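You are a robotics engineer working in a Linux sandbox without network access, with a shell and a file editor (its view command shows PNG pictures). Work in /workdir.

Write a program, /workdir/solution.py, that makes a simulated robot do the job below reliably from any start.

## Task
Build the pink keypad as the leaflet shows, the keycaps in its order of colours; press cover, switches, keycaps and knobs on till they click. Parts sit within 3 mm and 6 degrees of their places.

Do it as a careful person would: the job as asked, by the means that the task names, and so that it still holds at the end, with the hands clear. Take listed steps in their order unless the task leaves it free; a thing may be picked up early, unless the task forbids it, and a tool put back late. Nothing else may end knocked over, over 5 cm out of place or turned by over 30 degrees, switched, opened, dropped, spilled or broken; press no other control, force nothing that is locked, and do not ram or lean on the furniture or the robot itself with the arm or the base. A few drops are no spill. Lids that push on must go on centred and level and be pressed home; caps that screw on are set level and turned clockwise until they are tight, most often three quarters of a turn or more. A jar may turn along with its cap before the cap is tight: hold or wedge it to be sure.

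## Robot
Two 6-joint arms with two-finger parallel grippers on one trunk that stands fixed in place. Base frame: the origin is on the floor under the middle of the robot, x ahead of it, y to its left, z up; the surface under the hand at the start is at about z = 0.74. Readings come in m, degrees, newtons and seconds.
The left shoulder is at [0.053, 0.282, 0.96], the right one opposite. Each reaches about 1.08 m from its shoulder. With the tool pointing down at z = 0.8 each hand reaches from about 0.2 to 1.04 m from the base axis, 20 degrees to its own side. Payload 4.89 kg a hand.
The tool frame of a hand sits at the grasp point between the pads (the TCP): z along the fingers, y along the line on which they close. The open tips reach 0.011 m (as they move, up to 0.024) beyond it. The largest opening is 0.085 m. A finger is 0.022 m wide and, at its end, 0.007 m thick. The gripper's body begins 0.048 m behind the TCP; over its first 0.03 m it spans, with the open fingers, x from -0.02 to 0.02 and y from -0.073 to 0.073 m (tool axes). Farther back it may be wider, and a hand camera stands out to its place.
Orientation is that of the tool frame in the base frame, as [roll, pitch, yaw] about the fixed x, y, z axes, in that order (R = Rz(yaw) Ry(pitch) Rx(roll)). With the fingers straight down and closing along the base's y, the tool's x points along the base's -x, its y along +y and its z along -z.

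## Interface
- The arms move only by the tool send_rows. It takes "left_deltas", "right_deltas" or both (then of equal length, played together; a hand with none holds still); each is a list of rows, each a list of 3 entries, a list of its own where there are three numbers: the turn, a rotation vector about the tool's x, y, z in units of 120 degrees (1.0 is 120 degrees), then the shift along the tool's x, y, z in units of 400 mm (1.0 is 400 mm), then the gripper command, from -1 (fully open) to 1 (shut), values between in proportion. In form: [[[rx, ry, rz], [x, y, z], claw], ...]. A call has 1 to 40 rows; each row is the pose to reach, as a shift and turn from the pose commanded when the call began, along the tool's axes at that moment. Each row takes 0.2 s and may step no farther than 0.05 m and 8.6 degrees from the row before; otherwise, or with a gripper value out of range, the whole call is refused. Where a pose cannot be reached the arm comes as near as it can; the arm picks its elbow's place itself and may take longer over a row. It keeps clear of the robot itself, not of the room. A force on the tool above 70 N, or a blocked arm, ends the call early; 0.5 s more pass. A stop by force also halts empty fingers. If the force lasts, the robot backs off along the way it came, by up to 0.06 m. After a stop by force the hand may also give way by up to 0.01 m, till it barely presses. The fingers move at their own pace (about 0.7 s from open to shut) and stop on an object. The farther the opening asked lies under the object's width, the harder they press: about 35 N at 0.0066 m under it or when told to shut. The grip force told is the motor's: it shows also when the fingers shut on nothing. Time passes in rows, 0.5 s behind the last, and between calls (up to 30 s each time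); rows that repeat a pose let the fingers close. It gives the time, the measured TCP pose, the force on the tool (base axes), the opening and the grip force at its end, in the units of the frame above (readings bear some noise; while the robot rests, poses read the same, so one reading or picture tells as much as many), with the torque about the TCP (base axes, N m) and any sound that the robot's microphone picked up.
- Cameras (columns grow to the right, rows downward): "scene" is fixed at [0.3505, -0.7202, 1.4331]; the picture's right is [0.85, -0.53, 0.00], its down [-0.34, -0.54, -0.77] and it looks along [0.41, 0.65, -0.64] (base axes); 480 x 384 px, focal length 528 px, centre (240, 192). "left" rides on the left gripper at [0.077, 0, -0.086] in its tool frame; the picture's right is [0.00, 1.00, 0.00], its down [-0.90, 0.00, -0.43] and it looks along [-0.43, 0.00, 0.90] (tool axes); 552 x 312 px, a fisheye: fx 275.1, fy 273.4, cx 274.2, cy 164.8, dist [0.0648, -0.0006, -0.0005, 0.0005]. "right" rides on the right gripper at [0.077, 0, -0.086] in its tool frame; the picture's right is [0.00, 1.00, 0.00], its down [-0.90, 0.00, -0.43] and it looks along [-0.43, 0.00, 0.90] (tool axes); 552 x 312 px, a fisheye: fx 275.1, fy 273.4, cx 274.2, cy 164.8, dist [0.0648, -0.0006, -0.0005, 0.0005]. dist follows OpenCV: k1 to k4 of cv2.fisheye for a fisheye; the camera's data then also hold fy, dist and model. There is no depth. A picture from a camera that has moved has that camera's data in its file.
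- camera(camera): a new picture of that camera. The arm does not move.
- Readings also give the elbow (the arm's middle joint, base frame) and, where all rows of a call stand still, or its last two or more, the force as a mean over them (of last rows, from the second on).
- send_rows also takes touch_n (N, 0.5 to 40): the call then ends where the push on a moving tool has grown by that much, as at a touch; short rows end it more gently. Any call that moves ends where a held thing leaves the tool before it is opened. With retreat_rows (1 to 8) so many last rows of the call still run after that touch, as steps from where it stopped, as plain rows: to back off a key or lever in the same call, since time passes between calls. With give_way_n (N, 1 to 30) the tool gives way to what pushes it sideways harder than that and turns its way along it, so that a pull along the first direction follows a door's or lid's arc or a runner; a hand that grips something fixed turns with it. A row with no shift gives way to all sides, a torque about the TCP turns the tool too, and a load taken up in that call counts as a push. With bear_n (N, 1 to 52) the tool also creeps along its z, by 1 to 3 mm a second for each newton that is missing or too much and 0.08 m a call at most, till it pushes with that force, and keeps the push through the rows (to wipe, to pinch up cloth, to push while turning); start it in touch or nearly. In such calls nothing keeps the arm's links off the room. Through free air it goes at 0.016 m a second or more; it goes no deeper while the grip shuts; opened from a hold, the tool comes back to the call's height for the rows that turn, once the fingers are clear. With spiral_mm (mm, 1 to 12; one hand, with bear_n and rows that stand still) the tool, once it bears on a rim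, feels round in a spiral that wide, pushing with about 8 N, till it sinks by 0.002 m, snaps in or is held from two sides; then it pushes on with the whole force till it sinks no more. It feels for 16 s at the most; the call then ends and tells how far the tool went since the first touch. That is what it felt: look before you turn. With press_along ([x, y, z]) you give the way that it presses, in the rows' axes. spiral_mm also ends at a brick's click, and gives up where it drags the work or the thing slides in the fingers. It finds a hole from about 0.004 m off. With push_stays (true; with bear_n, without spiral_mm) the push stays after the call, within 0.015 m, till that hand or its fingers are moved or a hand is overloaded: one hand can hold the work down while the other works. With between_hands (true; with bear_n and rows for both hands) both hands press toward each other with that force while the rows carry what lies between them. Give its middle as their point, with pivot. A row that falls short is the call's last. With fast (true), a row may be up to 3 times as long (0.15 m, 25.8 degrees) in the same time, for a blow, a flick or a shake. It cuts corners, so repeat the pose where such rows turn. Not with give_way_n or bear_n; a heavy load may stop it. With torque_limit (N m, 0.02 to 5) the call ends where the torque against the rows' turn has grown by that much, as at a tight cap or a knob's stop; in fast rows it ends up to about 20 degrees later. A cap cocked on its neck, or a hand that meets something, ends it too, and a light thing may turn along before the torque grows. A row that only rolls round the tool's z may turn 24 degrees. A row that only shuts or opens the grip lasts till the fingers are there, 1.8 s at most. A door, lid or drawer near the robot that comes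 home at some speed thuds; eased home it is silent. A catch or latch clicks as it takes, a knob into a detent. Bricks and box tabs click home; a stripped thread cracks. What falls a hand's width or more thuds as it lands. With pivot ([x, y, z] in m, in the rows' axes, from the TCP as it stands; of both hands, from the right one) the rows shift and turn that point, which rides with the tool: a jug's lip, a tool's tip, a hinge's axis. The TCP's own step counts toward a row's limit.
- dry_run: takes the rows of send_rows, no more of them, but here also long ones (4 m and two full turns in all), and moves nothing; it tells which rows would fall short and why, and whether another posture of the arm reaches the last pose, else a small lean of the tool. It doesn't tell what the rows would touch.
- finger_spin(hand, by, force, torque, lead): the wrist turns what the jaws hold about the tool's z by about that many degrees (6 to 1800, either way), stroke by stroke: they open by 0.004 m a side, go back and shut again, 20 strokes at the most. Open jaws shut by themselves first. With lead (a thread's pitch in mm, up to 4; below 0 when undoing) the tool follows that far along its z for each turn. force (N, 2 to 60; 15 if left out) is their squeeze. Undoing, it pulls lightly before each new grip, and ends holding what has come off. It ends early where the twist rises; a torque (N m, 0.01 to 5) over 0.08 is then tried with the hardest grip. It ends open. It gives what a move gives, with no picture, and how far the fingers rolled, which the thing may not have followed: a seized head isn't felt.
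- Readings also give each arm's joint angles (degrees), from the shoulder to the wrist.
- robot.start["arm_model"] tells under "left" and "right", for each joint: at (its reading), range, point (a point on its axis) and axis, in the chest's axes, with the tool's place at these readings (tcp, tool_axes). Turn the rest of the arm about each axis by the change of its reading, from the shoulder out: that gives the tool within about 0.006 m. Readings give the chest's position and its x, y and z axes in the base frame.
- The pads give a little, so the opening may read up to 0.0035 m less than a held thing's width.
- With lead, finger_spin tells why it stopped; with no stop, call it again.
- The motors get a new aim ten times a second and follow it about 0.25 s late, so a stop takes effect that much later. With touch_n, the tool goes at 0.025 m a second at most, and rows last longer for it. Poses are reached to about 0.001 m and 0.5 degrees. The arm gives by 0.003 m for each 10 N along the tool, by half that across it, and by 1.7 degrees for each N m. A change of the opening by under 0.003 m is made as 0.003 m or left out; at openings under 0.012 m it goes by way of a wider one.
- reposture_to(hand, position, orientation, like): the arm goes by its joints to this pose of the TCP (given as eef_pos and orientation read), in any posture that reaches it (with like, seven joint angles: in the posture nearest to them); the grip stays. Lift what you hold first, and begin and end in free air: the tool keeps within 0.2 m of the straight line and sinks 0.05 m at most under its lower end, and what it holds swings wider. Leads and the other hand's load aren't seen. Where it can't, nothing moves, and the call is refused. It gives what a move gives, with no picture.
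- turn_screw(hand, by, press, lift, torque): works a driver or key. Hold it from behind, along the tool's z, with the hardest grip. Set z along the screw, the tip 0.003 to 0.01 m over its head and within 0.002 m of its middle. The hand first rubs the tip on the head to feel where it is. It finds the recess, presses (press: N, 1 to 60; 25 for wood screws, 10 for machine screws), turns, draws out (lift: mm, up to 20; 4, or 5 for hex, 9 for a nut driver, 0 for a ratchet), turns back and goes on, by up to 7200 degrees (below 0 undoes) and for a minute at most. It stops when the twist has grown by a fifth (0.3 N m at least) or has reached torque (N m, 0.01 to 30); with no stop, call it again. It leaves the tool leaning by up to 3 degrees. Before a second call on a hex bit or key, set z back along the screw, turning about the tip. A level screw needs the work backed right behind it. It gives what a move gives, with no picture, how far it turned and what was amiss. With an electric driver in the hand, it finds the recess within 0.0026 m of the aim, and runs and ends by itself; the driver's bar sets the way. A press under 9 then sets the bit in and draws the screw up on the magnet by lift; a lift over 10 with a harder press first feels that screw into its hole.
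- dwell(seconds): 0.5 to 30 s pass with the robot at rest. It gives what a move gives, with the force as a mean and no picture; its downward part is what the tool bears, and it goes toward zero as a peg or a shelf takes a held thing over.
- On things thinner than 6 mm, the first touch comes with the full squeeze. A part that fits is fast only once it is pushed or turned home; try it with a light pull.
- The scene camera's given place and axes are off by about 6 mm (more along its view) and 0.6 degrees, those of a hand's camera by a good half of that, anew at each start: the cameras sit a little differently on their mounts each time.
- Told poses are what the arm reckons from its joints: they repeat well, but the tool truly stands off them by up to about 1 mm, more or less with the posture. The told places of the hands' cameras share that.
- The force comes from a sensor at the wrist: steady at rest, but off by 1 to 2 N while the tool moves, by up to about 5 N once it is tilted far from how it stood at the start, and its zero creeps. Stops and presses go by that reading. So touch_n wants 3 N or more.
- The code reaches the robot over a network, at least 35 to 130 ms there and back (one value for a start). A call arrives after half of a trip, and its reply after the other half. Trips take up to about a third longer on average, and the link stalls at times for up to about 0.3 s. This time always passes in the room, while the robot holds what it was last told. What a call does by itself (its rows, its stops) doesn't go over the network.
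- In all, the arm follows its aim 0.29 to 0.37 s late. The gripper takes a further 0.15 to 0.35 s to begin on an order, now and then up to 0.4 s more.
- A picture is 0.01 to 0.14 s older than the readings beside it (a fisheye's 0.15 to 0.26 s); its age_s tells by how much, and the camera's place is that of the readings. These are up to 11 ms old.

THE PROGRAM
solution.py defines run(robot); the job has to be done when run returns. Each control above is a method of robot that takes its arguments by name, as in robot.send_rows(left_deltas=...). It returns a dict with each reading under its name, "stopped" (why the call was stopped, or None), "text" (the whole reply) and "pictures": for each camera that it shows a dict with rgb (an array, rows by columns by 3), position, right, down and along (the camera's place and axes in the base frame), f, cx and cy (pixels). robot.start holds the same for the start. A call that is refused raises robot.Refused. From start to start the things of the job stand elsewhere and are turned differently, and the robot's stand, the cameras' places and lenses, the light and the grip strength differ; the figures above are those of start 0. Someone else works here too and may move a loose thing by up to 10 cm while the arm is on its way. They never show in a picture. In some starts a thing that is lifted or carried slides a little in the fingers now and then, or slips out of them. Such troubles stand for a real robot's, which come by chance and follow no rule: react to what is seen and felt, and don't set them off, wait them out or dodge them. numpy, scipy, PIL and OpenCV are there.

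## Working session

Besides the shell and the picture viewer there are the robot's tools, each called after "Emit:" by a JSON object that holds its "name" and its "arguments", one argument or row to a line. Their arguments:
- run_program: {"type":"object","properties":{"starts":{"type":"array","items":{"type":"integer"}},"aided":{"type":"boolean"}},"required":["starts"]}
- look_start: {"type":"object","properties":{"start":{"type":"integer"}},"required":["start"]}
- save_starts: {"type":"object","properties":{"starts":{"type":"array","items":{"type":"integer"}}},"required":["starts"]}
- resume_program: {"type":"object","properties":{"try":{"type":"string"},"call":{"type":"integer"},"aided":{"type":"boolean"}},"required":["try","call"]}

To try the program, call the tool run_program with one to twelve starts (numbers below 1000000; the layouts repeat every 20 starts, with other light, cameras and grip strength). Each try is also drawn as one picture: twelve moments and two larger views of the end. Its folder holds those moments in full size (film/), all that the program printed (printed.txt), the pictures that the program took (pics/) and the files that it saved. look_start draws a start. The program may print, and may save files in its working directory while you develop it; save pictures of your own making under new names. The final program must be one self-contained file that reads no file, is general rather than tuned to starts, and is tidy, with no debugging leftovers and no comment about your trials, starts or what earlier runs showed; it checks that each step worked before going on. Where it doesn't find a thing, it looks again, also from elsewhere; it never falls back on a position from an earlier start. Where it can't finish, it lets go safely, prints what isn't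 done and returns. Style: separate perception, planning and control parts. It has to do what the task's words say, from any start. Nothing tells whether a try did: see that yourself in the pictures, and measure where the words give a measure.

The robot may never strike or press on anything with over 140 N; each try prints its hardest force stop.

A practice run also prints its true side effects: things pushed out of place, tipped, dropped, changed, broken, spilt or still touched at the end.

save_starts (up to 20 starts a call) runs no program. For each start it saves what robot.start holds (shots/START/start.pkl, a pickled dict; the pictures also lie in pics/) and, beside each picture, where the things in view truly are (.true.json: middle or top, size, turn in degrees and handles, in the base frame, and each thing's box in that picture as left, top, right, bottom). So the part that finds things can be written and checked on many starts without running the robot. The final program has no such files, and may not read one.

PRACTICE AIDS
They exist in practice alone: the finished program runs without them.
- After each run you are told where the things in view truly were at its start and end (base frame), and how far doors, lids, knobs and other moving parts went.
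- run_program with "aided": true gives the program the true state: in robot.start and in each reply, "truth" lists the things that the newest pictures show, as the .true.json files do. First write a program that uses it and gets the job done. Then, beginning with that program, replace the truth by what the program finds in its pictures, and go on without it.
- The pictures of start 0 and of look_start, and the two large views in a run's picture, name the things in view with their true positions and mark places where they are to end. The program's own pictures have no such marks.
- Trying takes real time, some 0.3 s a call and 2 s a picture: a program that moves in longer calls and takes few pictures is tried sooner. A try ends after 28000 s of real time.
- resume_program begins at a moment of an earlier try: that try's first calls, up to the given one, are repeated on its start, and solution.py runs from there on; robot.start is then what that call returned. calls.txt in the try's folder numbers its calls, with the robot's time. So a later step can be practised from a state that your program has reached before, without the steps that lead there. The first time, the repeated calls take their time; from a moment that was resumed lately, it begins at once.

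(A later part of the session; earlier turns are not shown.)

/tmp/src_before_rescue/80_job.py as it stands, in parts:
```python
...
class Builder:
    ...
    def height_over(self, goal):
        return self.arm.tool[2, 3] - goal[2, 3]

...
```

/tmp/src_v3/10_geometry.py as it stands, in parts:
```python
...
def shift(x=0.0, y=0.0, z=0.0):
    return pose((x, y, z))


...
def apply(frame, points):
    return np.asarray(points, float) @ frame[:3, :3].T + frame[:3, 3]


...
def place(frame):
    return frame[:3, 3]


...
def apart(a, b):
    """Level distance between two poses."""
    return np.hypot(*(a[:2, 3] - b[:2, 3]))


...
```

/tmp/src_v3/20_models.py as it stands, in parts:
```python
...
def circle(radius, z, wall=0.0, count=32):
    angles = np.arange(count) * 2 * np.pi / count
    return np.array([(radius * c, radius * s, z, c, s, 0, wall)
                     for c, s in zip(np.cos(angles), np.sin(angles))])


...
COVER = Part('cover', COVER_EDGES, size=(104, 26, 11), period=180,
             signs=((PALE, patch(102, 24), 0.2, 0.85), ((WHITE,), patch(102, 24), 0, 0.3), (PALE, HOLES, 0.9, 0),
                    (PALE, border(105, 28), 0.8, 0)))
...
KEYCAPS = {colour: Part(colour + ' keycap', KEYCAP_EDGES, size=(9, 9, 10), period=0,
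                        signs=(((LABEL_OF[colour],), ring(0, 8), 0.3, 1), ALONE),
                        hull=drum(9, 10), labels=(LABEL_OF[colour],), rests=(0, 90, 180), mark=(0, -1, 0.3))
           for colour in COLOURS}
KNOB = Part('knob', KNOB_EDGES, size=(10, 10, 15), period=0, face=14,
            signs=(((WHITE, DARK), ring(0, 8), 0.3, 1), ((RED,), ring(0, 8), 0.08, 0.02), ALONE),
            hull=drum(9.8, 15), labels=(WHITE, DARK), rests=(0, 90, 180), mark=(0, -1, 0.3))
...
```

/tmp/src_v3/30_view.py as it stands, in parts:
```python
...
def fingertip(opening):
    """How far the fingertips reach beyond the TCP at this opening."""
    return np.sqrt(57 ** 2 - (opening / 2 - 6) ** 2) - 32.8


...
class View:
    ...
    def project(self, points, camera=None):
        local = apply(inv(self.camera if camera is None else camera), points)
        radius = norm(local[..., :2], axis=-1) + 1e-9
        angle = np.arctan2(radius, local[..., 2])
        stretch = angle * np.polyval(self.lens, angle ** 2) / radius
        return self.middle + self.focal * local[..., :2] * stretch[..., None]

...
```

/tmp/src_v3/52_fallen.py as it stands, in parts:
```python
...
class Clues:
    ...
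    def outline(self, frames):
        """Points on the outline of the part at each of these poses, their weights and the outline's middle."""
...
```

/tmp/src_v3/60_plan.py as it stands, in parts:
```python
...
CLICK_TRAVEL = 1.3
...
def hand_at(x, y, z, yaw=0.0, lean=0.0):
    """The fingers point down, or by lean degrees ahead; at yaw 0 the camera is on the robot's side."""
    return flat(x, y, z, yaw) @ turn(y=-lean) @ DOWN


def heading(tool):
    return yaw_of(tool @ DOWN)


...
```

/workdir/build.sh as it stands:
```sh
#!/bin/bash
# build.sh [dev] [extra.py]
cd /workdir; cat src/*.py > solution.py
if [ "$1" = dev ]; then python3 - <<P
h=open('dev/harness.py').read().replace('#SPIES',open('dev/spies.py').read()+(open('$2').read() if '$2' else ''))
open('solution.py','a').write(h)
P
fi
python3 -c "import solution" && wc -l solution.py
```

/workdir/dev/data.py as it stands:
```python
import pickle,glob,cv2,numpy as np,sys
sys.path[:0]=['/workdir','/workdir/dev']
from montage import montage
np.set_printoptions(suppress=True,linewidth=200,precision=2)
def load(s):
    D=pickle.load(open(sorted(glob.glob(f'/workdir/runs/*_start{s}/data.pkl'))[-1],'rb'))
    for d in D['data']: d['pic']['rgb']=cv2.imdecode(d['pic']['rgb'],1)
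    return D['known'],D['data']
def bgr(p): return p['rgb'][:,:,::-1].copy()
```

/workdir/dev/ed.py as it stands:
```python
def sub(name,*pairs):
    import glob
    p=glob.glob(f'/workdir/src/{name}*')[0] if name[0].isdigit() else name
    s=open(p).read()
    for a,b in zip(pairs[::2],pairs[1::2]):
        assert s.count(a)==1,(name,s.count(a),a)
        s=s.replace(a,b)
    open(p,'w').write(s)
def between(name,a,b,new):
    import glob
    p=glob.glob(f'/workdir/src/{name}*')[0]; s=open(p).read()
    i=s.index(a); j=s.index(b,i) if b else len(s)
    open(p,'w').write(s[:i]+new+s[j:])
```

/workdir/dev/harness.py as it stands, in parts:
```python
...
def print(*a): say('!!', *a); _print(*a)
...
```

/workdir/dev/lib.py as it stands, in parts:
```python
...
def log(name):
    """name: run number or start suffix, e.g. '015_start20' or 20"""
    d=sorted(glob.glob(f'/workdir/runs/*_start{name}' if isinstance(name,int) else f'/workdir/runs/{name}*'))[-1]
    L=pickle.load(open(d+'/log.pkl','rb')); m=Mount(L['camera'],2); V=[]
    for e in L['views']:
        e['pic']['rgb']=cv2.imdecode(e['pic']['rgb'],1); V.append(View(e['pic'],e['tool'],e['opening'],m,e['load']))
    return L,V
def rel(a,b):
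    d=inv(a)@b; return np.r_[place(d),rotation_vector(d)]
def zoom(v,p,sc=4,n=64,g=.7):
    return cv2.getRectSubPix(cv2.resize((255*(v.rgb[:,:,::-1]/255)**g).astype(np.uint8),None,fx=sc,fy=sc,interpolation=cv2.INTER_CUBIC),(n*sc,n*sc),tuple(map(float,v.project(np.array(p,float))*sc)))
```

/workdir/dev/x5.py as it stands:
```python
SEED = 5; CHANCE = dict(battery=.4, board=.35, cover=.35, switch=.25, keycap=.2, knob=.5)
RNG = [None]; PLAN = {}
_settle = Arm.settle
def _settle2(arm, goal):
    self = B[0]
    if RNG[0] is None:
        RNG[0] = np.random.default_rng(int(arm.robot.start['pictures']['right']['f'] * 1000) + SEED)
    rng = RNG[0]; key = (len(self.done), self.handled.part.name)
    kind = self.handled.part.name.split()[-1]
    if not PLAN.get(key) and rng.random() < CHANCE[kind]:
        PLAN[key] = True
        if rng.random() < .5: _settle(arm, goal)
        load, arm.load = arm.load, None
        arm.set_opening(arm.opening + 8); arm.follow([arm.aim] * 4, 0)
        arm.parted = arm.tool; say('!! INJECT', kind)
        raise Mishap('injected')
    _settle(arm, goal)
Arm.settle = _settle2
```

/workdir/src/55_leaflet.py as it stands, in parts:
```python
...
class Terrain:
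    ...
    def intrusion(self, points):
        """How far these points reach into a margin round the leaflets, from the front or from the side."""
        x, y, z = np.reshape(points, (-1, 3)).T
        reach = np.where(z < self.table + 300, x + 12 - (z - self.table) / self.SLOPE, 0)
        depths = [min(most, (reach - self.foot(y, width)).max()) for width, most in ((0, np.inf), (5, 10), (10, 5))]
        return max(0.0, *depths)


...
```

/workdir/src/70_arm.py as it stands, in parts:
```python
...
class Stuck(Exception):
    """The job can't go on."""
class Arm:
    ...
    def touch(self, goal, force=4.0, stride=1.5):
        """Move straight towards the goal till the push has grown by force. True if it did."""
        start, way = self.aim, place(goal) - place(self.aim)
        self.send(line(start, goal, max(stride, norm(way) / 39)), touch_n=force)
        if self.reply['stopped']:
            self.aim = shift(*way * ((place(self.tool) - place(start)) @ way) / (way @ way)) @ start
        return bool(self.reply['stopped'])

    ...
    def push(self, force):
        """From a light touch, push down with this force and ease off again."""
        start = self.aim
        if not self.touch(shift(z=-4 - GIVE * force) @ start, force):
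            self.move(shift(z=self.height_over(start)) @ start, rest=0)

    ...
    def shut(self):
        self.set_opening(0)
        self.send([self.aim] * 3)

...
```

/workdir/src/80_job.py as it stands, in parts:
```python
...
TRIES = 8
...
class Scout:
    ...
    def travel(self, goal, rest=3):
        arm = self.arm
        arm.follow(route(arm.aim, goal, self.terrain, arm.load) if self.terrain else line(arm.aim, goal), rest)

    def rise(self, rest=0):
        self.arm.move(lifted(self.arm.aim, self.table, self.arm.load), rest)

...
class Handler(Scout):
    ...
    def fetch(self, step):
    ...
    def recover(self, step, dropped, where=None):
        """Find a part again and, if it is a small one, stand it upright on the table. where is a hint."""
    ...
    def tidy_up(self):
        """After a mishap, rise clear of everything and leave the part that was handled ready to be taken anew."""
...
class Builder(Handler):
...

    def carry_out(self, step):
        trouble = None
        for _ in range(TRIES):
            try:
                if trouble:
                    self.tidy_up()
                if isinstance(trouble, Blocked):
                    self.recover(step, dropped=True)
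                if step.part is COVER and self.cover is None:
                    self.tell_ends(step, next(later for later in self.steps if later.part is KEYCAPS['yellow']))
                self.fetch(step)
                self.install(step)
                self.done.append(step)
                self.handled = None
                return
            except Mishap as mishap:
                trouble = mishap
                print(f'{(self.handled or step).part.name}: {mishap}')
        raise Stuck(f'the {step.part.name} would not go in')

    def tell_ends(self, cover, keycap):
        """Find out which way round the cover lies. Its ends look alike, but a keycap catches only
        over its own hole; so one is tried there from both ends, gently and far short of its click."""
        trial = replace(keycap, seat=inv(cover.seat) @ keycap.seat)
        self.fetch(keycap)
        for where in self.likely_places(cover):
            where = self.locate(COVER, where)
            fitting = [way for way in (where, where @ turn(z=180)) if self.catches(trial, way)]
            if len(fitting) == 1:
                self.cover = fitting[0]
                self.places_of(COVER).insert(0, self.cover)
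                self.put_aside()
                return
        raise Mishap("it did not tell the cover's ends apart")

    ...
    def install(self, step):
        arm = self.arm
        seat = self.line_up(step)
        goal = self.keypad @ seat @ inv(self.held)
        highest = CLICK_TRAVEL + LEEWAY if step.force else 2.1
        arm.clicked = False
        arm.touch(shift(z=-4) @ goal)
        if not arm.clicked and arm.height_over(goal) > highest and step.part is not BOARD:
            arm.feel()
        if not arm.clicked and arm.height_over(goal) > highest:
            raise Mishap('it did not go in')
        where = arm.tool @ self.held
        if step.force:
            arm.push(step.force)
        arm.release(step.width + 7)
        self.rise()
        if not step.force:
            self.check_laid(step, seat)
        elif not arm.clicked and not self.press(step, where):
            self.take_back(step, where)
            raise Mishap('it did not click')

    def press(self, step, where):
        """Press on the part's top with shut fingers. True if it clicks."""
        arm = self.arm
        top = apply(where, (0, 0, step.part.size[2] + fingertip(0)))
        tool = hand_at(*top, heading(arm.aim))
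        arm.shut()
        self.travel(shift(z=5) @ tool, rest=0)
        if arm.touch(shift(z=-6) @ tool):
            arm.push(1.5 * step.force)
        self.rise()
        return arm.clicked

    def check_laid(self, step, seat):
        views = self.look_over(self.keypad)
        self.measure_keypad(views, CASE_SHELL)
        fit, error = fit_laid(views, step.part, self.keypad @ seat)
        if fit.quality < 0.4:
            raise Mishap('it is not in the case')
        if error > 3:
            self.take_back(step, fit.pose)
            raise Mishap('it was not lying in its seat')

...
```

```bash
cd /workdir && cat > /tmp/e.py <<'E'
import sys; sys.path.insert(0,'dev')
from ed import *
sub('55_leaf','''        """How far these points reach into a margin round the leaflets, from the front or from the side."""''',
'''        """How far these points reach into a margin along the wall behind the mat or round the leaflets."""''',
'''        return max(0.0, *depths)''','''        return max(0.0, x.max() + 20 - self.outline[..., 0].max(), *depths)''')
E
python3 /tmp/e.py; cat > dev/t.py <<'E'
from lib import *
rows=[]
for s,last in ((63,210),(64,202),(60,244),(65,282),(64,303)):
    L,V=log(s)
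    f=[f for f in L['fallen'] if f['last']==last+1][0]
    part={p.name:p for p in [KNOB,*KEYCAPS.values()]}[f['part']]
    kp=L['views'][last]['keypad']
    c=apply(kp,(-69,0,30))
    row=[]
    for v in V[last-3:last+1]:
        im=zoom(v,c,3,100,1.3); o=v.project(c)
        for u in v.project(apply(f['pose'],part.hull)): cv2.circle(im,tuple(np.round((u-o)*3+150).astype(int)),1,(0,0,255),-1)
        row.append(im)
    rows.append(np.hstack(row))
    print(s,f['q'],rel(kp,f['pose']).round(1))
cv2.imwrite('/workdir/viz/a.png',np.vstack(rows))
E
rm -f viz/a.png; cd dev; python3 t.py
```

```text
63 0.38202302287632084 [-53.   18.1  31.6  55.   68.6  71.7]
64 0.3799494468685007 [-56.8  -1.   33.8  -7.3   3.6 -89.7]
60 0.42872649433417154 [-82.7  -0.1  28.8   1.2   2.  149.9]
65 0.35940749550040724 [-37.5  27.2  32.9 114.3  -5.3   7.5]
64 0.32804996942705866 [ -67.2   -5.6   37.6 -100.4 -125.    11.5]
```

View /workdir/viz/a.png

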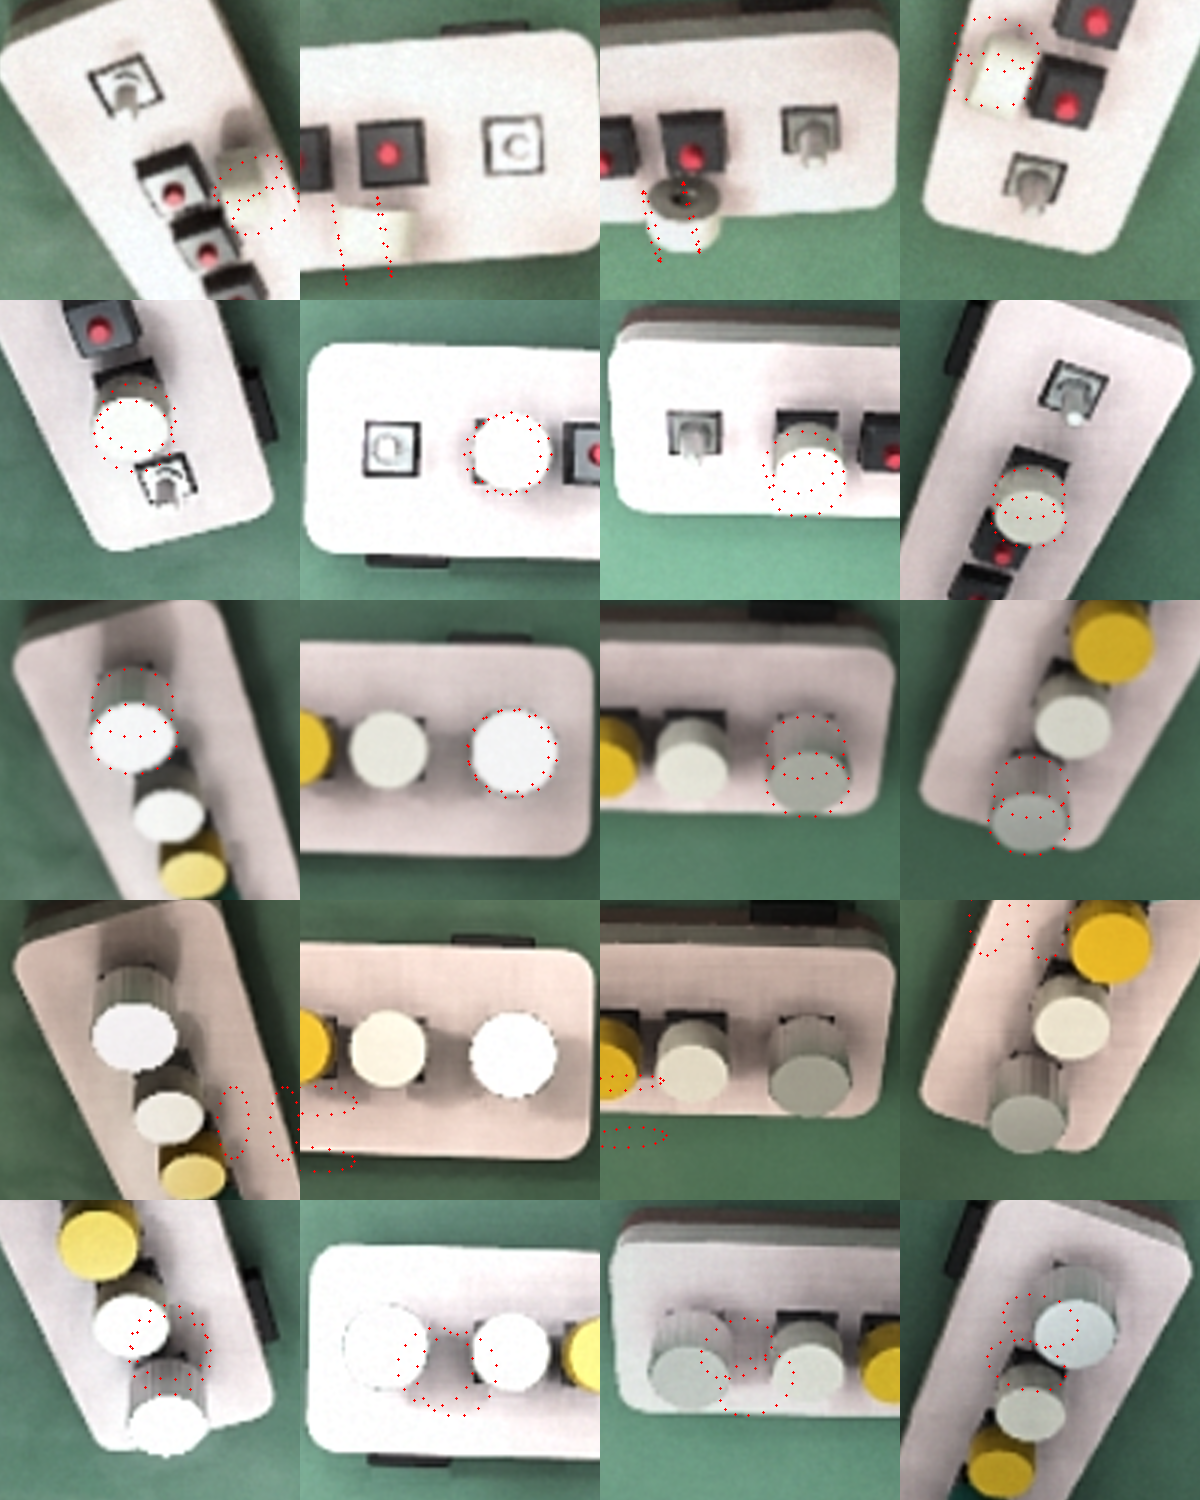

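```bash
cd /workdir && grep -B16 -A3 "did not go in" runs/030_start64/trace.txt | cut -c1-260; for d in runs/02[89]* runs/030*; do awk '/close_estimate knob/{k=1} k&&/touch foot/{printf "%s ",$6} /install === knob/{printf "| "; k=0}' $d/trace.txt; echo; done
```

```text
[1943 c1126 v349]    send {'touch_n': 20} z 791.5 err [ 0.25  0.02 -9.3 ] F [-6.3, -0.9, 17.3] w 20.0  heard: snap
[1943 c1126 v349] touch foot -4.03 over seat
[1946 c1129 v349] install === knob -83 done
[1949 c1131 v350] close_estimate knob [ 828.62 -226.21  739.22] yaw 0.0 tilt 0.0 moved 0.6 
[1949 c1131 v350] best_grip yaw -90 makeshift 0 strain 0
[1953 c1134 v351] refit q 1.00 d [-0.36 -0.17 -0.07] r [-0.07 -0.01 -0.  ]
[1955 c1135 v351]    send {'touch_n': 5} z 767.9 err [ 0.01 -0.12 -0.12] F [-0.7, 0.6, -0.3] w 30.7 
[1956 c1136 v351] in_fingers [-0.11  0.17 28.68] w 20.0
[1964 c1140 v352] measure_keypad True [ 0.29 -0.81  0.19  0.14] last view q 0.85 n 98 [-0.   -0.01 -0.  ]
[1967 c1142 v352]    send {'touch_n': 6} z 812.8 err [-0.11  0.19 -0.66] F [-0.5, 0.1, -0.6] w 19.5 
[1967 c1142 v352] touch foot 17.16 over seat
[1968 c1144 v353] measure_keypad True [-0.13  1.01 -0.31 -0.6 ] last view q 0.79 n 155 [-0.06  0.02  0.15]
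[1975 c1148 v353] settle [ 0.15 -0.15 -0.27 -0.   -0.    0.02]
[1978 c1149 v353]    send {'touch_n': 4.0} z 799.5 err [ 0.48 -0.25 -8.17] F [-0.5, 0.7, 0.7] w 19.5 stop
[1978 c1149 v353] touch foot 4.17 over seat
[1996 c1150 v353]    send {'bear_n': 8, 'spiral_mm': 2.5} z 799.8 err [ 0.8  -2.03 -0.29] F [-0.7, 7.1, 6.4] w 19.5  the right tool went since the first touch: [0.0018, -0.0005, 0.0001]
[1997 c1151 v353] !! knob: it did not go in
[2000 c1153 v353]    send {} z 822.2 err [ 3.25 -1.59 -1.21] F [-0.4, 0.6, -0.6] w 19.5 
[2004 c1156 v354]    send {'touch_n': 4.0} z 771.8 err [-0.09 -0.3  -8.82] F [-0.5, 0.3, 0.5] w 19.5 stop
[2004 c1156 v354] touch foot -23.53 over seat

1.06 -0.14 | 0.98 -0.42 | 
0.95 -0.44 | 
2.57 -2.43 | 0.23 -5.07 | 
0.51 -4.79 | 0.20 -4.40 | 
0.65 -1.25 | -27.57 0.80 -0.60 | 
0.62 -4.88 | 0.54 -4.56 | 
-0.22 -1.81 | 0.34 -1.36 | 
0.02 -5.68 | 0.91 -4.19 | 
0.86 -3.84 | -26.92 0.09 -5.01 | 

3.67 -24.73 0.86 -0.84 | 0.78 -1.02 | 
0.40 -5.40 | 0.71 -5.19 | 
0.31 -5.99 | 0.40 -5.60 | 
0.48 -5.82 | 0.72 -5.78 | 
1.01 -4.08 | 0.36 -5.74 | 
1.09 -4.51 | 0.56 -5.94 | 
0.96 -4.14 | 9.92 -26.78 0.82 -1.38 | 
0.71 -5.19 | 1.01 -5.39 | 
0.79 -1.01 | 0.50 -1.30 | 
16.30 -27.61 16.61 0.18 -5.22 | 16.97 0.70 -5.20 | 
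16.99 -27.17 16.68 0.34 -5.46 | 16.26 0.51 -5.49 | 
16.23 -26.02 17.01 1.62 -3.28 | 16.51 0.99 -4.31 | 

17.12 -19.70 -27.63 16.89 0.67 -4.03 | 17.16 4.17 -23.53 16.15 0.79 -3.31 | 
17.06 -11.29 -24.14 16.74 0.72 -4.78 | -26.89 15.90 1.26 -5.34 | 
```

```bash
cd /workdir && cat > /tmp/e.py <<'E'
import sys; sys.path.insert(0,'dev')
from ed import *
between('80_job','    def carry_out(self, step):','    def tell_ends(','''    def carry_out(self, step):
        trouble = None
        for _ in range(TRIES):
            try:
                if not (trouble and self.dropped_over_seat(step) and self.press(step)):
                    self.attempt(step, trouble)
                self.done.append(step)
                self.handled = None
                return
            except Mishap as mishap:
                trouble = mishap
                print(f'{(self.handled or step).part.name}: {mishap}')
        raise Stuck(f'the {step.part.name} would not go in')

    def dropped_over_seat(self, step):
        """Whether the step's part is one that clicks and may have fallen right into its place."""
        arm = self.arm
        dropped = self.handled is step and arm.load is None and arm.parted is not None
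        return dropped and step.force > 0 and apart(arm.parted @ self.held, self.keypad @ step.seat) < 10

    def attempt(self, step, trouble):
        if trouble:
            self.tidy_up()
        if isinstance(trouble, Blocked):
            self.recover(step, dropped=True)
        if step.part is COVER and self.cover is None:
            self.tell_ends(step, next(later for later in self.steps if later.part is KEYCAPS['yellow']))
        self.fetch(step)
        self.install(step)

''')
between('80_job','    def press(self, step, where):','    def check_laid(','''    def press(self, step):
        """Feel with shut fingers whether the part sits ready in its seat, and press on it. True if it clicks."""
        arm = self.arm
        top = apply(self.keypad @ step.seat, (0, 0, step.part.size[2] + CLICK_TRAVEL + fingertip(0)))
        tool, arm.clicked = hand_at(*top, heading(arm.aim)), False
        self.rise()
        arm.shut()
        self.travel(shift(z=20) @ tool, rest=0)
        if arm.touch(shift(z=-4) @ tool) and arm.height_over(tool) < 3:
            arm.push(1.5 * step.force)
        self.rise()
        return arm.clicked

''')
sub('80_job','not self.press(step, where)','not self.press(step)')
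sub('dev/x5.py',"int(arm.robot.start['pictures']['right']['f'] * 1000) + SEED","int(abs(arm.robot.start['pictures']['right']['rgb'].astype(int).sum())) + SEED")
sub('dev/inject.py',"int(arm.robot.start['pictures']['right']['f'] * 1000) + SEED","int(abs(arm.robot.start['pictures']['right']['rgb'].astype(int).sum())) + SEED")
E
python3 /tmp/e.py; (echo "SEED = 1; CHANCE = dict(battery=.25, board=.2, cover=.15, switch=.2, keycap=.2, knob=.4)"; cat dev/inject.py) > dev/x3.py; ./build.sh dev dev/x5.py; sed -n '/def install/,/def press/p' src/80_job.py
```

```text
1926 solution.py
    def install(self, step):
        arm = self.arm
        seat = self.line_up(step)
        goal = self.keypad @ seat @ inv(self.held)
        highest = CLICK_TRAVEL + LEEWAY if step.force else 2.1
        arm.clicked = False
        arm.touch(shift(z=-4) @ goal)
        if not arm.clicked and arm.height_over(goal) > highest and step.part is not BOARD:
            arm.feel()
        if not arm.clicked and arm.height_over(goal) > highest:
            raise Mishap('it did not go in')
        where = arm.tool @ self.held
        if step.force:
            arm.push(step.force)
        arm.release(step.width + 7)
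        self.rise()
        if not step.force:
            self.check_laid(step, seat)
        elif not arm.clicked and not self.press(step):
            self.take_back(step, where)
            raise Mishap('it did not click')

    def press(self, step):
```

Emit:
{"name": "run_program", "arguments": {
  "starts": [66,67,68,69,70,71],
  "aided": true
}}

```text
start 66: the program ran to its end; ended at 1069 s after 656 calls; force stops 0; side effects: none; picture: runs/031_start66/film.png
truly, at the start (base frame, m): keypad case middle [0.685, -0.091, 0.75], turned 91.0 degrees; keypad battery middle [0.785, -0.262, 0.745], turned -14.0 degrees; keypad board middle [0.751, 0.131, 0.754], turned -58.0 degrees; keypad cover middle [0.493, 0.172, 0.746], turned 124.0 degrees; key switch middle [0.491, -0.04, 0.748], turned 70.0 degrees; white keycap middle [0.452, -0.306, 0.745], turned 102.0 degrees; key switch middle [0.651, 0.224, 0.748], turned 65.0 degrees; yellow keycap middle [0.602, 0.013, 0.745], turned -175.0 degrees; key switch middle [0.456, -0.037, 0.748], turned 156.0 degrees; teal keycap middle [0.574, -0.313, 0.745], turned 8.0 degrees; key switch middle [0.555, 0.042, 0.748], turned -144.0 degrees; purple keycap middle [0.46, -0.133, 0.745], turned -155.0 degrees; key switch middle [0.531, -0.008, 0.748], turned 170.0 degrees; red keycap middle [0.791, -0.038, 0.745], turned 171.0 degrees; key switch middle [0.575, -0.087, 0.748], turned -21.0 degrees; green keycap middle [0.657, -0.353, 0.745], turned 73.0 degrees
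truly, at the end (base frame, m): keypad case middle [0.685, -0.09, 0.75], turned 91.0 degrees; keypad battery middle [0.682, -0.091, 0.75], turned -89.0 degrees; keypad board middle [0.682, -0.091, 0.766], turned 91.0 degrees; keypad cover middle [0.682, -0.091, 0.758], turned 91.0 degrees; key switch middle [0.682, -0.08, 0.766], turned -89.0 degrees; white keycap middle [0.684, -0.146, 0.775], turned -78.0 degrees; key switch middle [0.681, -0.036, 0.766], turned 1.0 degrees; yellow keycap middle [0.683, -0.124, 0.775], turned 40.0 degrees; key switch middle [0.681, -0.058, 0.766], turned -179.0 degrees; teal keycap middle [0.683, -0.102, 0.775], turned 9.0 degrees; key switch middle [0.683, -0.102, 0.766], turned -179.0 degrees; purple keycap middle [0.682, -0.08, 0.775], turned 27.0 degrees; key switch middle [0.684, -0.146, 0.766], turned 1.0 degrees; red keycap middle [0.681, -0.058, 0.775], turned 172.0 degrees; key switch middle [0.683, -0.124, 0.766], turned 1.0 degrees; green keycap middle [0.681, -0.036, 0.775], turned 81.0 degrees
board: it was not lying in its seat
board: injected
board: it has slid in the fingers
white keycap: injected
green keycap: injected
END done 17 real 594

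start 67: the program ran to its end; ended at 1404 s after 846 calls; force stops 0; side effects: none; picture: runs/031_start67/film.png
truly, at the start (base frame, m): keypad case middle [0.609, -0.129, 0.75], turned -86.0 degrees; keypad battery middle [0.716, -0.167, 0.745], turned 40.0 degrees; keypad board middle [0.455, 0.017, 0.75], turned 18.0 degrees; keypad cover middle [0.526, -0.171, 0.746], turned -89.0 degrees; key switch middle [0.505, 0.177, 0.748], turned 152.0 degrees; white keycap middle [0.758, -0.274, 0.745], turned 38.0 degrees; key switch middle [0.389, -0.158, 0.748], turned 164.0 degrees; yellow keycap middle [0.625, -0.353, 0.745], turned -71.0 degrees; key switch middle [0.73, -0.118, 0.748], turned 175.0 degrees; teal keycap middle [0.42, -0.279, 0.745], turned -123.0 degrees; key switch middle [0.391, -0.195, 0.748], turned 154.0 degrees; purple keycap middle [0.878, -0.41, 0.745], turned 18.0 degrees; key switch middle [0.405, -0.112, 0.748], turned -40.0 degrees; red keycap middle [0.725, -0.442, 0.745], turned -128.0 degrees; key switch middle [0.564, 0.108, 0.748], turned 55.0 degrees; green keycap middle [0.449, -0.158, 0.745], turned -157.0 degrees
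truly, at the end (base frame, m): keypad case middle [0.606, -0.132, 0.75], turned -86.0 degrees; keypad battery middle [0.609, -0.132, 0.75], turned 94.0 degrees; keypad board middle [0.609, -0.131, 0.766], turned -86.0 degrees; keypad cover middle [0.609, -0.131, 0.758], turned -86.0 degrees; key switch middle [0.605, -0.076, 0.766], turned -176.0 degrees; white keycap middle [0.605, -0.076, 0.775], turned 147.0 degrees; key switch middle [0.613, -0.186, 0.766], turned -176.0 degrees; yellow keycap middle [0.607, -0.098, 0.775], turned 104.0 degrees; key switch middle [0.61, -0.142, 0.766], turned 4.0 degrees; teal keycap middle [0.608, -0.12, 0.775], turned -118.0 degrees; key switch middle [0.611, -0.164, 0.766], turned -176.0 degrees; purple keycap middle [0.61, -0.142, 0.775], turned -158.0 degrees; key switch middle [0.607, -0.098, 0.766], turned -86.0 degrees; red keycap middle [0.611, -0.164, 0.775], turned -124.0 degrees; key switch middle [0.608, -0.12, 0.766], turned 94.0 degrees; green keycap middle [0.613, -0.186, 0.775], turned -28.0 degrees
battery: injected
board: injected
board: it slipped out of the fingers
yellow keycap: injected
switch: injected
green keycap: injected
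knob: injected
knob: injected
END done 17 real 795

start 68: the program ran to its end; ended at 1148 s after 689 calls; force stops 0; side effects: none; picture: runs/031_start68/film.png
truly, at the start (base frame, m): keypad case middle [0.647, -0.01, 0.75], turned 88.0 degrees; keypad battery middle [0.694, -0.161, 0.745], turned -8.0 degrees; keypad board middle [0.672, 0.18, 0.75], turned -170.0 degrees; keypad cover middle [0.491, -0.165, 0.746], turned 59.0 degrees; key switch middle [0.493, 0.056, 0.748], turned 123.0 degrees; white keycap middle [0.678, -0.232, 0.745], turned -11.0 degrees; key switch middle [0.564, 0.08, 0.748], turned 50.0 degrees; yellow keycap middle [0.64, -0.352, 0.745], turned 162.0 degrees; key switch middle [0.446, -0.025, 0.748], turned 119.0 degrees; teal keycap middle [0.612, -0.217, 0.745], turned -54.0 degrees; key switch middle [0.664, 0.226, 0.748], turned -92.0 degrees; purple keycap middle [0.745, -0.073, 0.745], turned 163.0 degrees; key switch middle [0.697, 0.224, 0.748], turned -13.0 degrees; red keycap middle [0.483, -0.299, 0.745], turned -132.0 degrees; key switch middle [0.451, 0.173, 0.748], turned 130.0 degrees; green keycap middle [0.777, -0.237, 0.745], turned 153.0 degrees
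truly, at the end (base frame, m): keypad case middle [0.647, -0.01, 0.75], turned 88.0 degrees; keypad battery middle [0.645, -0.01, 0.75], turned 89.0 degrees; keypad board middle [0.645, -0.011, 0.766], turned 88.0 degrees; keypad cover middle [0.645, -0.01, 0.758], turned 88.0 degrees; key switch middle [0.646, 0.045, 0.766], turned 89.0 degrees; white keycap middle [0.643, -0.065, 0.775], turned 167.0 degrees; key switch middle [0.644, -0.043, 0.766], turned 88.0 degrees; yellow keycap middle [0.644, -0.043, 0.775], turned -29.0 degrees; key switch middle [0.645, -0.021, 0.766], turned 89.0 degrees; teal keycap middle [0.645, -0.021, 0.775], turned -56.0 degrees; key switch middle [0.643, -0.065, 0.766], turned 178.0 degrees; purple keycap middle [0.645, 0.001, 0.775], turned -19.0 degrees; key switch middle [0.646, 0.023, 0.766], turned 179.0 degrees; red keycap middle [0.646, 0.023, 0.775], turned -133.0 degrees; key switch middle [0.645, 0.001, 0.766], turned -91.0 degrees; green keycap middle [0.646, 0.045, 0.775], turned 151.0 degrees
board: it has slid in the fingers
switch: it slipped out of the fingers
switch: it slipped out of the fingers
END done 17 real 612

start 69: the program ran to its end; ended at 1212 s after 740 calls; force stops 0; side effects: none; picture: runs/031_start69/film.png
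truly, at the start (base frame, m): keypad case middle [0.784, -0.144, 0.75], turned -88.0 degrees; keypad battery middle [0.854, -0.396, 0.745], turned -144.0 degrees; keypad board middle [0.558, 0.001, 0.75], turned -88.0 degrees; keypad cover middle [0.67, -0.149, 0.746], turned -88.0 degrees; key switch middle [0.614, 0.02, 0.748], turned 44.0 degrees; white keycap middle [0.865, -0.128, 0.745], turned -171.0 degrees; key switch middle [0.675, -0.002, 0.748], turned 147.0 degrees; yellow keycap middle [0.583, -0.335, 0.745], turned 79.0 degrees; key switch middle [0.623, 0.098, 0.748], turned 64.0 degrees; teal keycap middle [0.84, -0.306, 0.745], turned 99.0 degrees; key switch middle [0.789, 0.053, 0.748], turned -19.0 degrees; purple keycap middle [0.693, -0.303, 0.745], turned -151.0 degrees; key switch middle [0.807, 0.137, 0.748], turned -104.0 degrees; red keycap middle [0.734, 0.025, 0.745], turned -170.0 degrees; key switch middle [0.595, -0.038, 0.748], turned 169.0 degrees; green keycap middle [0.648, -0.299, 0.745], turned 90.0 degrees
truly, at the end (base frame, m): keypad case middle [0.783, -0.144, 0.75], turned -88.0 degrees; keypad battery middle [0.786, -0.145, 0.75], turned -89.0 degrees; keypad board middle [0.786, -0.145, 0.766], turned -88.0 degrees; keypad cover middle [0.786, -0.144, 0.758], turned -88.0 degrees; key switch middle [0.787, -0.199, 0.766], turned 2.0 degrees; white keycap middle [0.784, -0.089, 0.775], turned 14.0 degrees; key switch middle [0.786, -0.133, 0.766], turned -179.0 degrees; yellow keycap middle [0.785, -0.111, 0.775], turned -8.0 degrees; key switch middle [0.784, -0.089, 0.766], turned 91.0 degrees; teal keycap middle [0.786, -0.133, 0.775], turned 101.0 degrees; key switch middle [0.787, -0.177, 0.766], turned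 2.0 degrees; purple keycap middle [0.786, -0.155, 0.775], turned 30.0 degrees; key switch middle [0.786, -0.155, 0.766], turned 2.0 degrees; red keycap middle [0.787, -0.177, 0.775], turned -166.0 degrees; key switch middle [0.785, -0.111, 0.766], turned -178.0 degrees; green keycap middle [0.787, -0.199, 0.775], turned 91.0 degrees
battery: injected
board: injected
yellow keycap: injected
white keycap: injected
red keycap: injected
knob: injected
END done 17 real 686

start 70: the program ran to its end; ended at 1190 s after 748 calls; force stops 0; side effects: none; picture: runs/031_start70/film.png
truly, at the start (base frame, m): keypad case middle [0.661, -0.001, 0.75], turned -96.0 degrees; keypad battery middle [0.686, -0.29, 0.745], turned -32.0 degrees; keypad board middle [0.475, 0.144, 0.759], turned -175.0 degrees; keypad cover middle [0.569, -0.06, 0.746], turned -96.0 degrees; key switch middle [0.645, 0.2, 0.748], turned -97.0 degrees; white keycap middle [0.459, -0.311, 0.745], turned -142.0 degrees; key switch middle [0.624, 0.137, 0.748], turned -141.0 degrees; yellow keycap middle [0.539, -0.198, 0.745], turned -163.0 degrees; teal keycap middle [0.765, -0.261, 0.745], turned 11.0 degrees; key switch middle [0.784, -0.012, 0.748], turned -91.0 degrees; purple keycap middle [0.63, -0.27, 0.745], turned 30.0 degrees; key switch middle [0.698, 0.141, 0.748], turned -51.0 degrees; red keycap middle [0.48, -0.165, 0.745], turned 129.0 degrees; key switch middle [0.702, 0.206, 0.748], turned -140.0 degrees; green keycap middle [0.735, -0.083, 0.745], turned 160.0 degrees; silver knob middle [0.68, -0.209, 0.748], turned -170.0 degrees
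truly, at the end (base frame, m): keypad case middle [0.659, 0.0, 0.75], turned -98.0 degrees; keypad battery middle [0.661, 0.0, 0.75], turned 82.0 degrees; keypad board middle [0.662, 0.0, 0.766], turned -98.0 degrees; keypad cover middle [0.661, 0.0, 0.758], turned -98.0 degrees; key switch middle [0.66, -0.011, 0.766], turned 81.0 degrees; white keycap middle [0.669, 0.054, 0.775], turned 30.0 degrees; key switch middle [0.669, 0.054, 0.766], turned 172.0 degrees; yellow keycap middle [0.666, 0.032, 0.775], turned 154.0 degrees; teal keycap middle [0.663, 0.011, 0.775], turned 3.0 degrees; key switch middle [0.654, -0.055, 0.766], turned 172.0 degrees; purple keycap middle [0.66, -0.011, 0.775], turned -170.0 degrees; key switch middle [0.657, -0.033, 0.766], turned -98.0 degrees; red keycap middle [0.657, -0.033, 0.775], turned 120.0 degrees; key switch middle [0.663, 0.011, 0.766], turned 172.0 degrees; green keycap middle [0.654, -0.055, 0.775], turned -39.0 degrees; silver knob middle [0.673, 0.082, 0.775], turned 20.0 degrees
battery: injected
yellow keycap: injected
cover: injected
switch: injected
switch: injected
switch: injected
switch: injected
teal keycap: injected
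purple keycap: it slipped out of the fingers
green keycap: it slipped out of the fingers
knob: injected
END done 17 real 664

start 71: the program ran to its end; ended at 900 s after 567 calls; force stops 0; side effects: none; picture: runs/031_start71/film.png
truly, at the start (base frame, m): keypad case middle [0.601, 0.005, 0.75], turned -87.0 degrees; keypad battery middle [0.66, -0.158, 0.745], turned 5.0 degrees; keypad board middle [0.436, 0.02, 0.761], turned -148.0 degrees; keypad cover middle [0.517, 0.004, 0.746], turned -93.0 degrees; key switch middle [0.671, 0.139, 0.748], turned -177.0 degrees; white keycap middle [0.69, -0.1, 0.745], turned -84.0 degrees; key switch middle [0.545, 0.203, 0.748], turned 75.0 degrees; yellow keycap middle [0.676, -0.202, 0.745], turned 111.0 degrees; key switch middle [0.543, 0.31, 0.748], turned 8.0 degrees; teal keycap middle [0.739, -0.155, 0.745], turned 35.0 degrees; key switch middle [0.707, 0.002, 0.748], turned 61.0 degrees; purple keycap middle [0.54, -0.144, 0.745], turned -150.0 degrees; key switch middle [0.633, 0.229, 0.748], turned 56.0 degrees; red keycap middle [0.708, -0.262, 0.745], turned -47.0 degrees; key switch middle [0.488, 0.141, 0.748], turned 57.0 degrees; green keycap middle [0.55, -0.292, 0.745], turned 76.0 degrees
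truly, at the end (base frame, m): keypad case middle [0.601, 0.005, 0.75], turned -87.0 degrees; keypad battery middle [0.603, 0.005, 0.75], turned -87.0 degrees; keypad board middle [0.603, 0.004, 0.766], turned -87.0 degrees; keypad cover middle [0.603, 0.005, 0.758], turned -87.0 degrees; key switch middle [0.6, 0.06, 0.766], turned -177.0 degrees; white keycap middle [0.6, 0.06, 0.775], turned 100.0 degrees; key switch middle [0.604, -0.006, 0.766], turned -87.0 degrees; yellow keycap middle [0.601, 0.038, 0.775], turned 112.0 degrees; key switch middle [0.607, -0.05, 0.766], turned 4.0 degrees; teal keycap middle [0.603, 0.016, 0.775], turned 39.0 degrees; key switch middle [0.603, 0.016, 0.766], turned 94.0 degrees; purple keycap middle [0.604, -0.006, 0.775], turned 33.0 degrees; key switch middle [0.605, -0.028, 0.766], turned 94.0 degrees; red keycap middle [0.605, -0.028, 0.775], turned -43.0 degrees; key switch middle [0.601, 0.038, 0.766], turned 93.0 degrees; green keycap middle [0.607, -0.05, 0.775], turned 79.0 degrees
board: injected
board: it did not go in
switch: injected
switch: injected
knob: injected
END done 17 real 528
```

```bash
cd /workdir; python3 dev/rep.py 031 | sed 's/\(sw| \)\+/sw.. /g; s/\(..ke| \)\+/ke.. /g'; grep -B10 "has slid" runs/031_start6[68]/trace.txt | cut -d: -f2- | cut -c1-200; grep -B12 "did not go in" runs/031_start71/trace.txt | cut -c1-200
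```

```text
031_start66 laid(0.73 0.4) ba| rest(board 0.70 744 3) rest(board 0.76 744 3) laid(0.63 3.8) <c116 v40 board: it was not lying in its seat> S rest(board 0.54 736 10) 
  INJ(board c167) S rest(board 0.62 755 0) rest(board 0.54 756 1) <c214 v75 board: it has slid in the fingers> S rest(board 0.63 739 1) laid(0.56 2.2) bo| rest(cover 0.79 741 1) T F co| sw.. SP sw.. none(v132) 
  INJ(keycap c485) PRESST ke.. 
  INJ(keycap c592) PRESST kn| kn| <c656 v168 END done 17 real 594>
031_start67 
  INJ(battery c66) S n5 [K.64 t12/e2 t0 v48] [T.77 t0/e1 t0 v57] SP laid(0.72 0.8) ba| rest(board 0.72 739 1) rest(board 0.76 739 1) 
  INJ(board c196) S rest(board 0.43 750 2) rest(board 0.72 756 1) 
  DROP(c232) <c232 v88 board: it slipped out of the fingers> S rest(board 0.51 742 13) rest(board 0.77 746 18) laid(0.56 2.9) bo| rest(cover 0.65 739 1) rest(cover 0.70 740 0) 
  INJ(keycap c307) S n1 [T.57 t0/e1 t0 v129] [T.60 t0/e1 t0 v134] rest(cover 0.62 740 3) F T rest(cover 0.62 740 4) co| SP sw.. SP sw.. 
  INJ(switch c508) PRESST sw.. none(v177) none(v178) ke.. 
  INJ(keycap c701) PRESSF S n0 [K.47 t12/e2 t0 v222] [K.66 t3/e1 t0 v226] [T.52 t0/e1 t0 v231] ke.. 
  INJ(knob c808) PRESST 
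  INJ(knob c830) PRESST <c846 v247 END done 17 real 795>
031_start68 laid(0.80 0.5) ba| <c91 v33 board: it has slid in the fingers> S rest(board 0.77 739 1) laid(0.73 0.6) bo| T F co| 
  DROP(c218) <c218 v68 switch: it slipped out of the fingers> S n3 [K.72 t74/e2 t70 v81] [K.68 t77/e2 t70 v85] [T.46 t0/e0 t0 v94] sw.. none(v103) SP sw.. 
  DROP(c379) <c379 v113 switch: it slipped out of the fingers> S n2 [T.48 t99/e1 t99 v126] [T.35 t0/e1 t0 v130] [T.51 t99/e1 t99 v135] [T.46 t0/e1 t0 v140] sw.. none(v149) ke.. kn| kn| <c689 v185 END done 17 real 612>
031_start69 
  INJ(battery c61) S n4 [T.40 t90/e137 t0 v38] [K.68 t0/e1 t0 v46] [T.87 t0/e2 t0 v55] laid(0.75 1.2) ba| 
  INJ(board c183) S rest(board 0.65 754 7) rest(board 0.60 756 0) laid(0.62 0.7) bo| rest(cover 0.79 740 0) F 
  INJ(keycap c268) S n1 [T.50 t90/e4 t0 v107] [T.72 t90/e0 t90 v112] [T.74 t0/e1 t0 v117] F T co| SP sw.. SP sw.. SP sw.. SP sw.. none(v155) 
  INJ(keycap c555) PRESST ke.. 
  INJ(keycap c647) PRESST ke.. kn| 
  INJ(knob c724) PRESST <c740 v194 END done 17 real 686>
031_start70 
  INJ(battery c66) S n7 [T.36 t180/e409 t0 v40] [T.35 t180/e409 t0 v44] [K.62 t2/e2 t0 v52] [T.78 t0/e1 t0 v61] laid(0.80 0.9) ba| rest(board 0.89 750 6) rest(board 0.83 749 5) laid(0.64 1.0) bo| 
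  INJ(keycap c230) S n1 [T.72 t90/e1 t90 v97] [T.60 t0/e1 t0 v102] F T 
  INJ(cover c324) PRESST sw.. 
  INJ(switch c364) PRESST 
  INJ(switch c385) PRESST none(v127) sw.. 
  INJ(switch c436) PRESST none(v136) S 
  INJ(switch c477) PRESST ke.. 
  INJ(keycap c545) PRESST 
  DROP(c559) <c559 v163 purple keycap: it slipped out of the fingers> S n1 [T.60 t0/e1 t0 v176] ke.. 
  DROP(c640) <c640 v186 green keycap: it slipped out of the fingers> S n1 [T.51 t0/e1 t0 v199] ke.. 
  INJ(knob c708) PRESST kn| <c748 v215 END done 17 real 664>
031_start71 laid(0.78 1.0) ba| rest(board 0.75 753 8) rest(board 0.80 751 7) 
  INJ(board c93) S rest(board 0.69 756 1) rest(board 0.61 756 1) <c141 v55 board: it did not go in> S laid(0.64 1.7) bo| F T co| 
  INJ(switch c263) PRESST sw.. 
  INJ(switch c327) PRESST sw.. none(v108) ke.. 
  INJ(knob c527) PRESST kn| <c567 v144 END done 17 real 528>
runs/031_start66/trace.txt-[350 c199 v72] close_estimate board [682.63 -89.7  758.63] yaw 90.7 tilt 3.6 moved 1.3 true d[-0.63 -1.3 ] foot 0.756 tilt 0
runs/031_start66/trace.txt-[350 c199 v72] best_grip yaw -179 makeshift 0 strain 0
runs/031_start66/trace.txt-[353 c202 v73] refit q 0.73 d [1.04 0.95 1.49] r [ 1.39  0.12 -0.22]
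 5} z 785.1 err [ 0.19  0.11 -0.2 ] F [0.2, -0.2, 0.5] w 23.0 
runs/031_start66/trace.txt-[357 c204 v73] in_fingers [ 0.08 82.64 26.57] w 12.2
runs/031_start66/trace.txt-[360 c207 v74] measure_keypad True [ 1.3   0.3  -0.32 -0.09] last view q 0.85 n 240 [-0.01 -0.    0.  ]
 6} z 794.3 err [ 0.43 -0.14 -0.24] F [0.4, 0.3, 0.4] w 6.1 
runs/031_start66/trace.txt-[364 c209 v74] touch foot 10.95 over seat
runs/031_start66/trace.txt-[365 c211 v75] measure_keypad True [ 0.05 -0.01  0.07 -0.01] last view q 0.76 n 99 [ 0.29  0.02 -0.03]
runs/031_start66/trace.txt-[370 c214 v75] settle [-0.19  0.11  0.14 -0.1   0.2  -0.14]
[370 c214 v75] !! board: it has slid in the fingers
--
runs/031_start68/trace.txt-[120 c75 v30] close_estimate board [672.2  180.31 741.16] yaw -169.5 tilt 0.8 moved 0.7 true d[-0.2  -0.31] foot 0.74 tilt 0
runs/031_start68/trace.txt-[120 c75 v30] best_grip yaw -79 makeshift 0 strain 0
runs/031_start68/trace.txt-[123 c78 v31] refit q 0.80 d [0.7  0.2  0.74] r [ 1.04  0.4  -0.02]
 5} z 768.4 err [-0.03  0.21 -0.03] F [0.5, 0.7, 0.8] w 25.0 
runs/031_start68/trace.txt-[127 c80 v31] in_fingers [ 0.   82.86 25.8 ] w 12.1
runs/031_start68/trace.txt-[138 c85 v32] measure_keypad True [ 0.12 -0.31 -0.11 -0.06] last view q 0.93 n 263 [-0. -0. -0.]
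 6} z 793.1 err [-0.03 -0.11 -0.02] F [0.5, -0.1, 0.3] w 5.9 
runs/031_start68/trace.txt-[142 c87 v32] touch foot 11.02 over seat
runs/031_start68/trace.txt-[143 c89 v33] measure_keypad True [-0.03  0.01  0.03 -0.  ] last view q 0.75 n 100 [-0.35  0.09  0.02]
runs/031_start68/trace.txt-[147 c91 v33] settle [-0.03  0.05 -0.1  -0.1   0.1   0.06]
[147 c91 v33] !! board: it has slid in the fingers
[210 c127 v52] close_estimate board [602.85   3.12 757.51] yaw -86.6 tilt 7.3 moved 1.7 true d[1.15 1.88] foot 0.756 tilt 0
[210 c127 v52] best_grip yaw 3 makeshift 0 strain 0
[212 c130 v53] refit q 0.70 d [0.57 0.85 0.87] r [-1.97 -0.    0.03]
[214 c131 v53]    send {'touch_n': 5} z 784.0 err [-0.05 -0.   -0.17] F [0.2, 0.4, 0.8] w 23.2 
[216 c132 v53] in_fingers [  0.34 -83.12  26.08] w 12.0
[219 c135 v54] measure_keypad True [-0.15 -0.12  0.03 -0.08] last view q 0.94 n 265 [ 0.01  0.   -0.  ]
[223 c137 v54]    send {'touch_n': 6} z 793.6 err [ 0.02  0.1  -0.15] F [0.5, -0.1, 0.5] w 12.0 
[223 c137 v54] touch foot 11.15 over seat
[224 c139 v55] measure_keypad True [-0.01 -0.    0.04  0.  ] last view q 0.88 n 115 [-0.01  0.    0.01]
[226 c140 v55] settle [-0.2   0.18  0.09  0.1   0.1  -0.05]
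[228 c141 v55]    send {'touch_n': 4.0} z 789.5 err [ -0.3    0.27 -11.01] F [0.6, 0.0, 1.1] w 12.0 stop
[228 c141 v55] touch foot 7.30 over seat
[228 c141 v55] !! board: it did not go in
```

```bash
cd /workdir && ./build.sh dev dev/x3.py
```

```text
1930 solution.py
```

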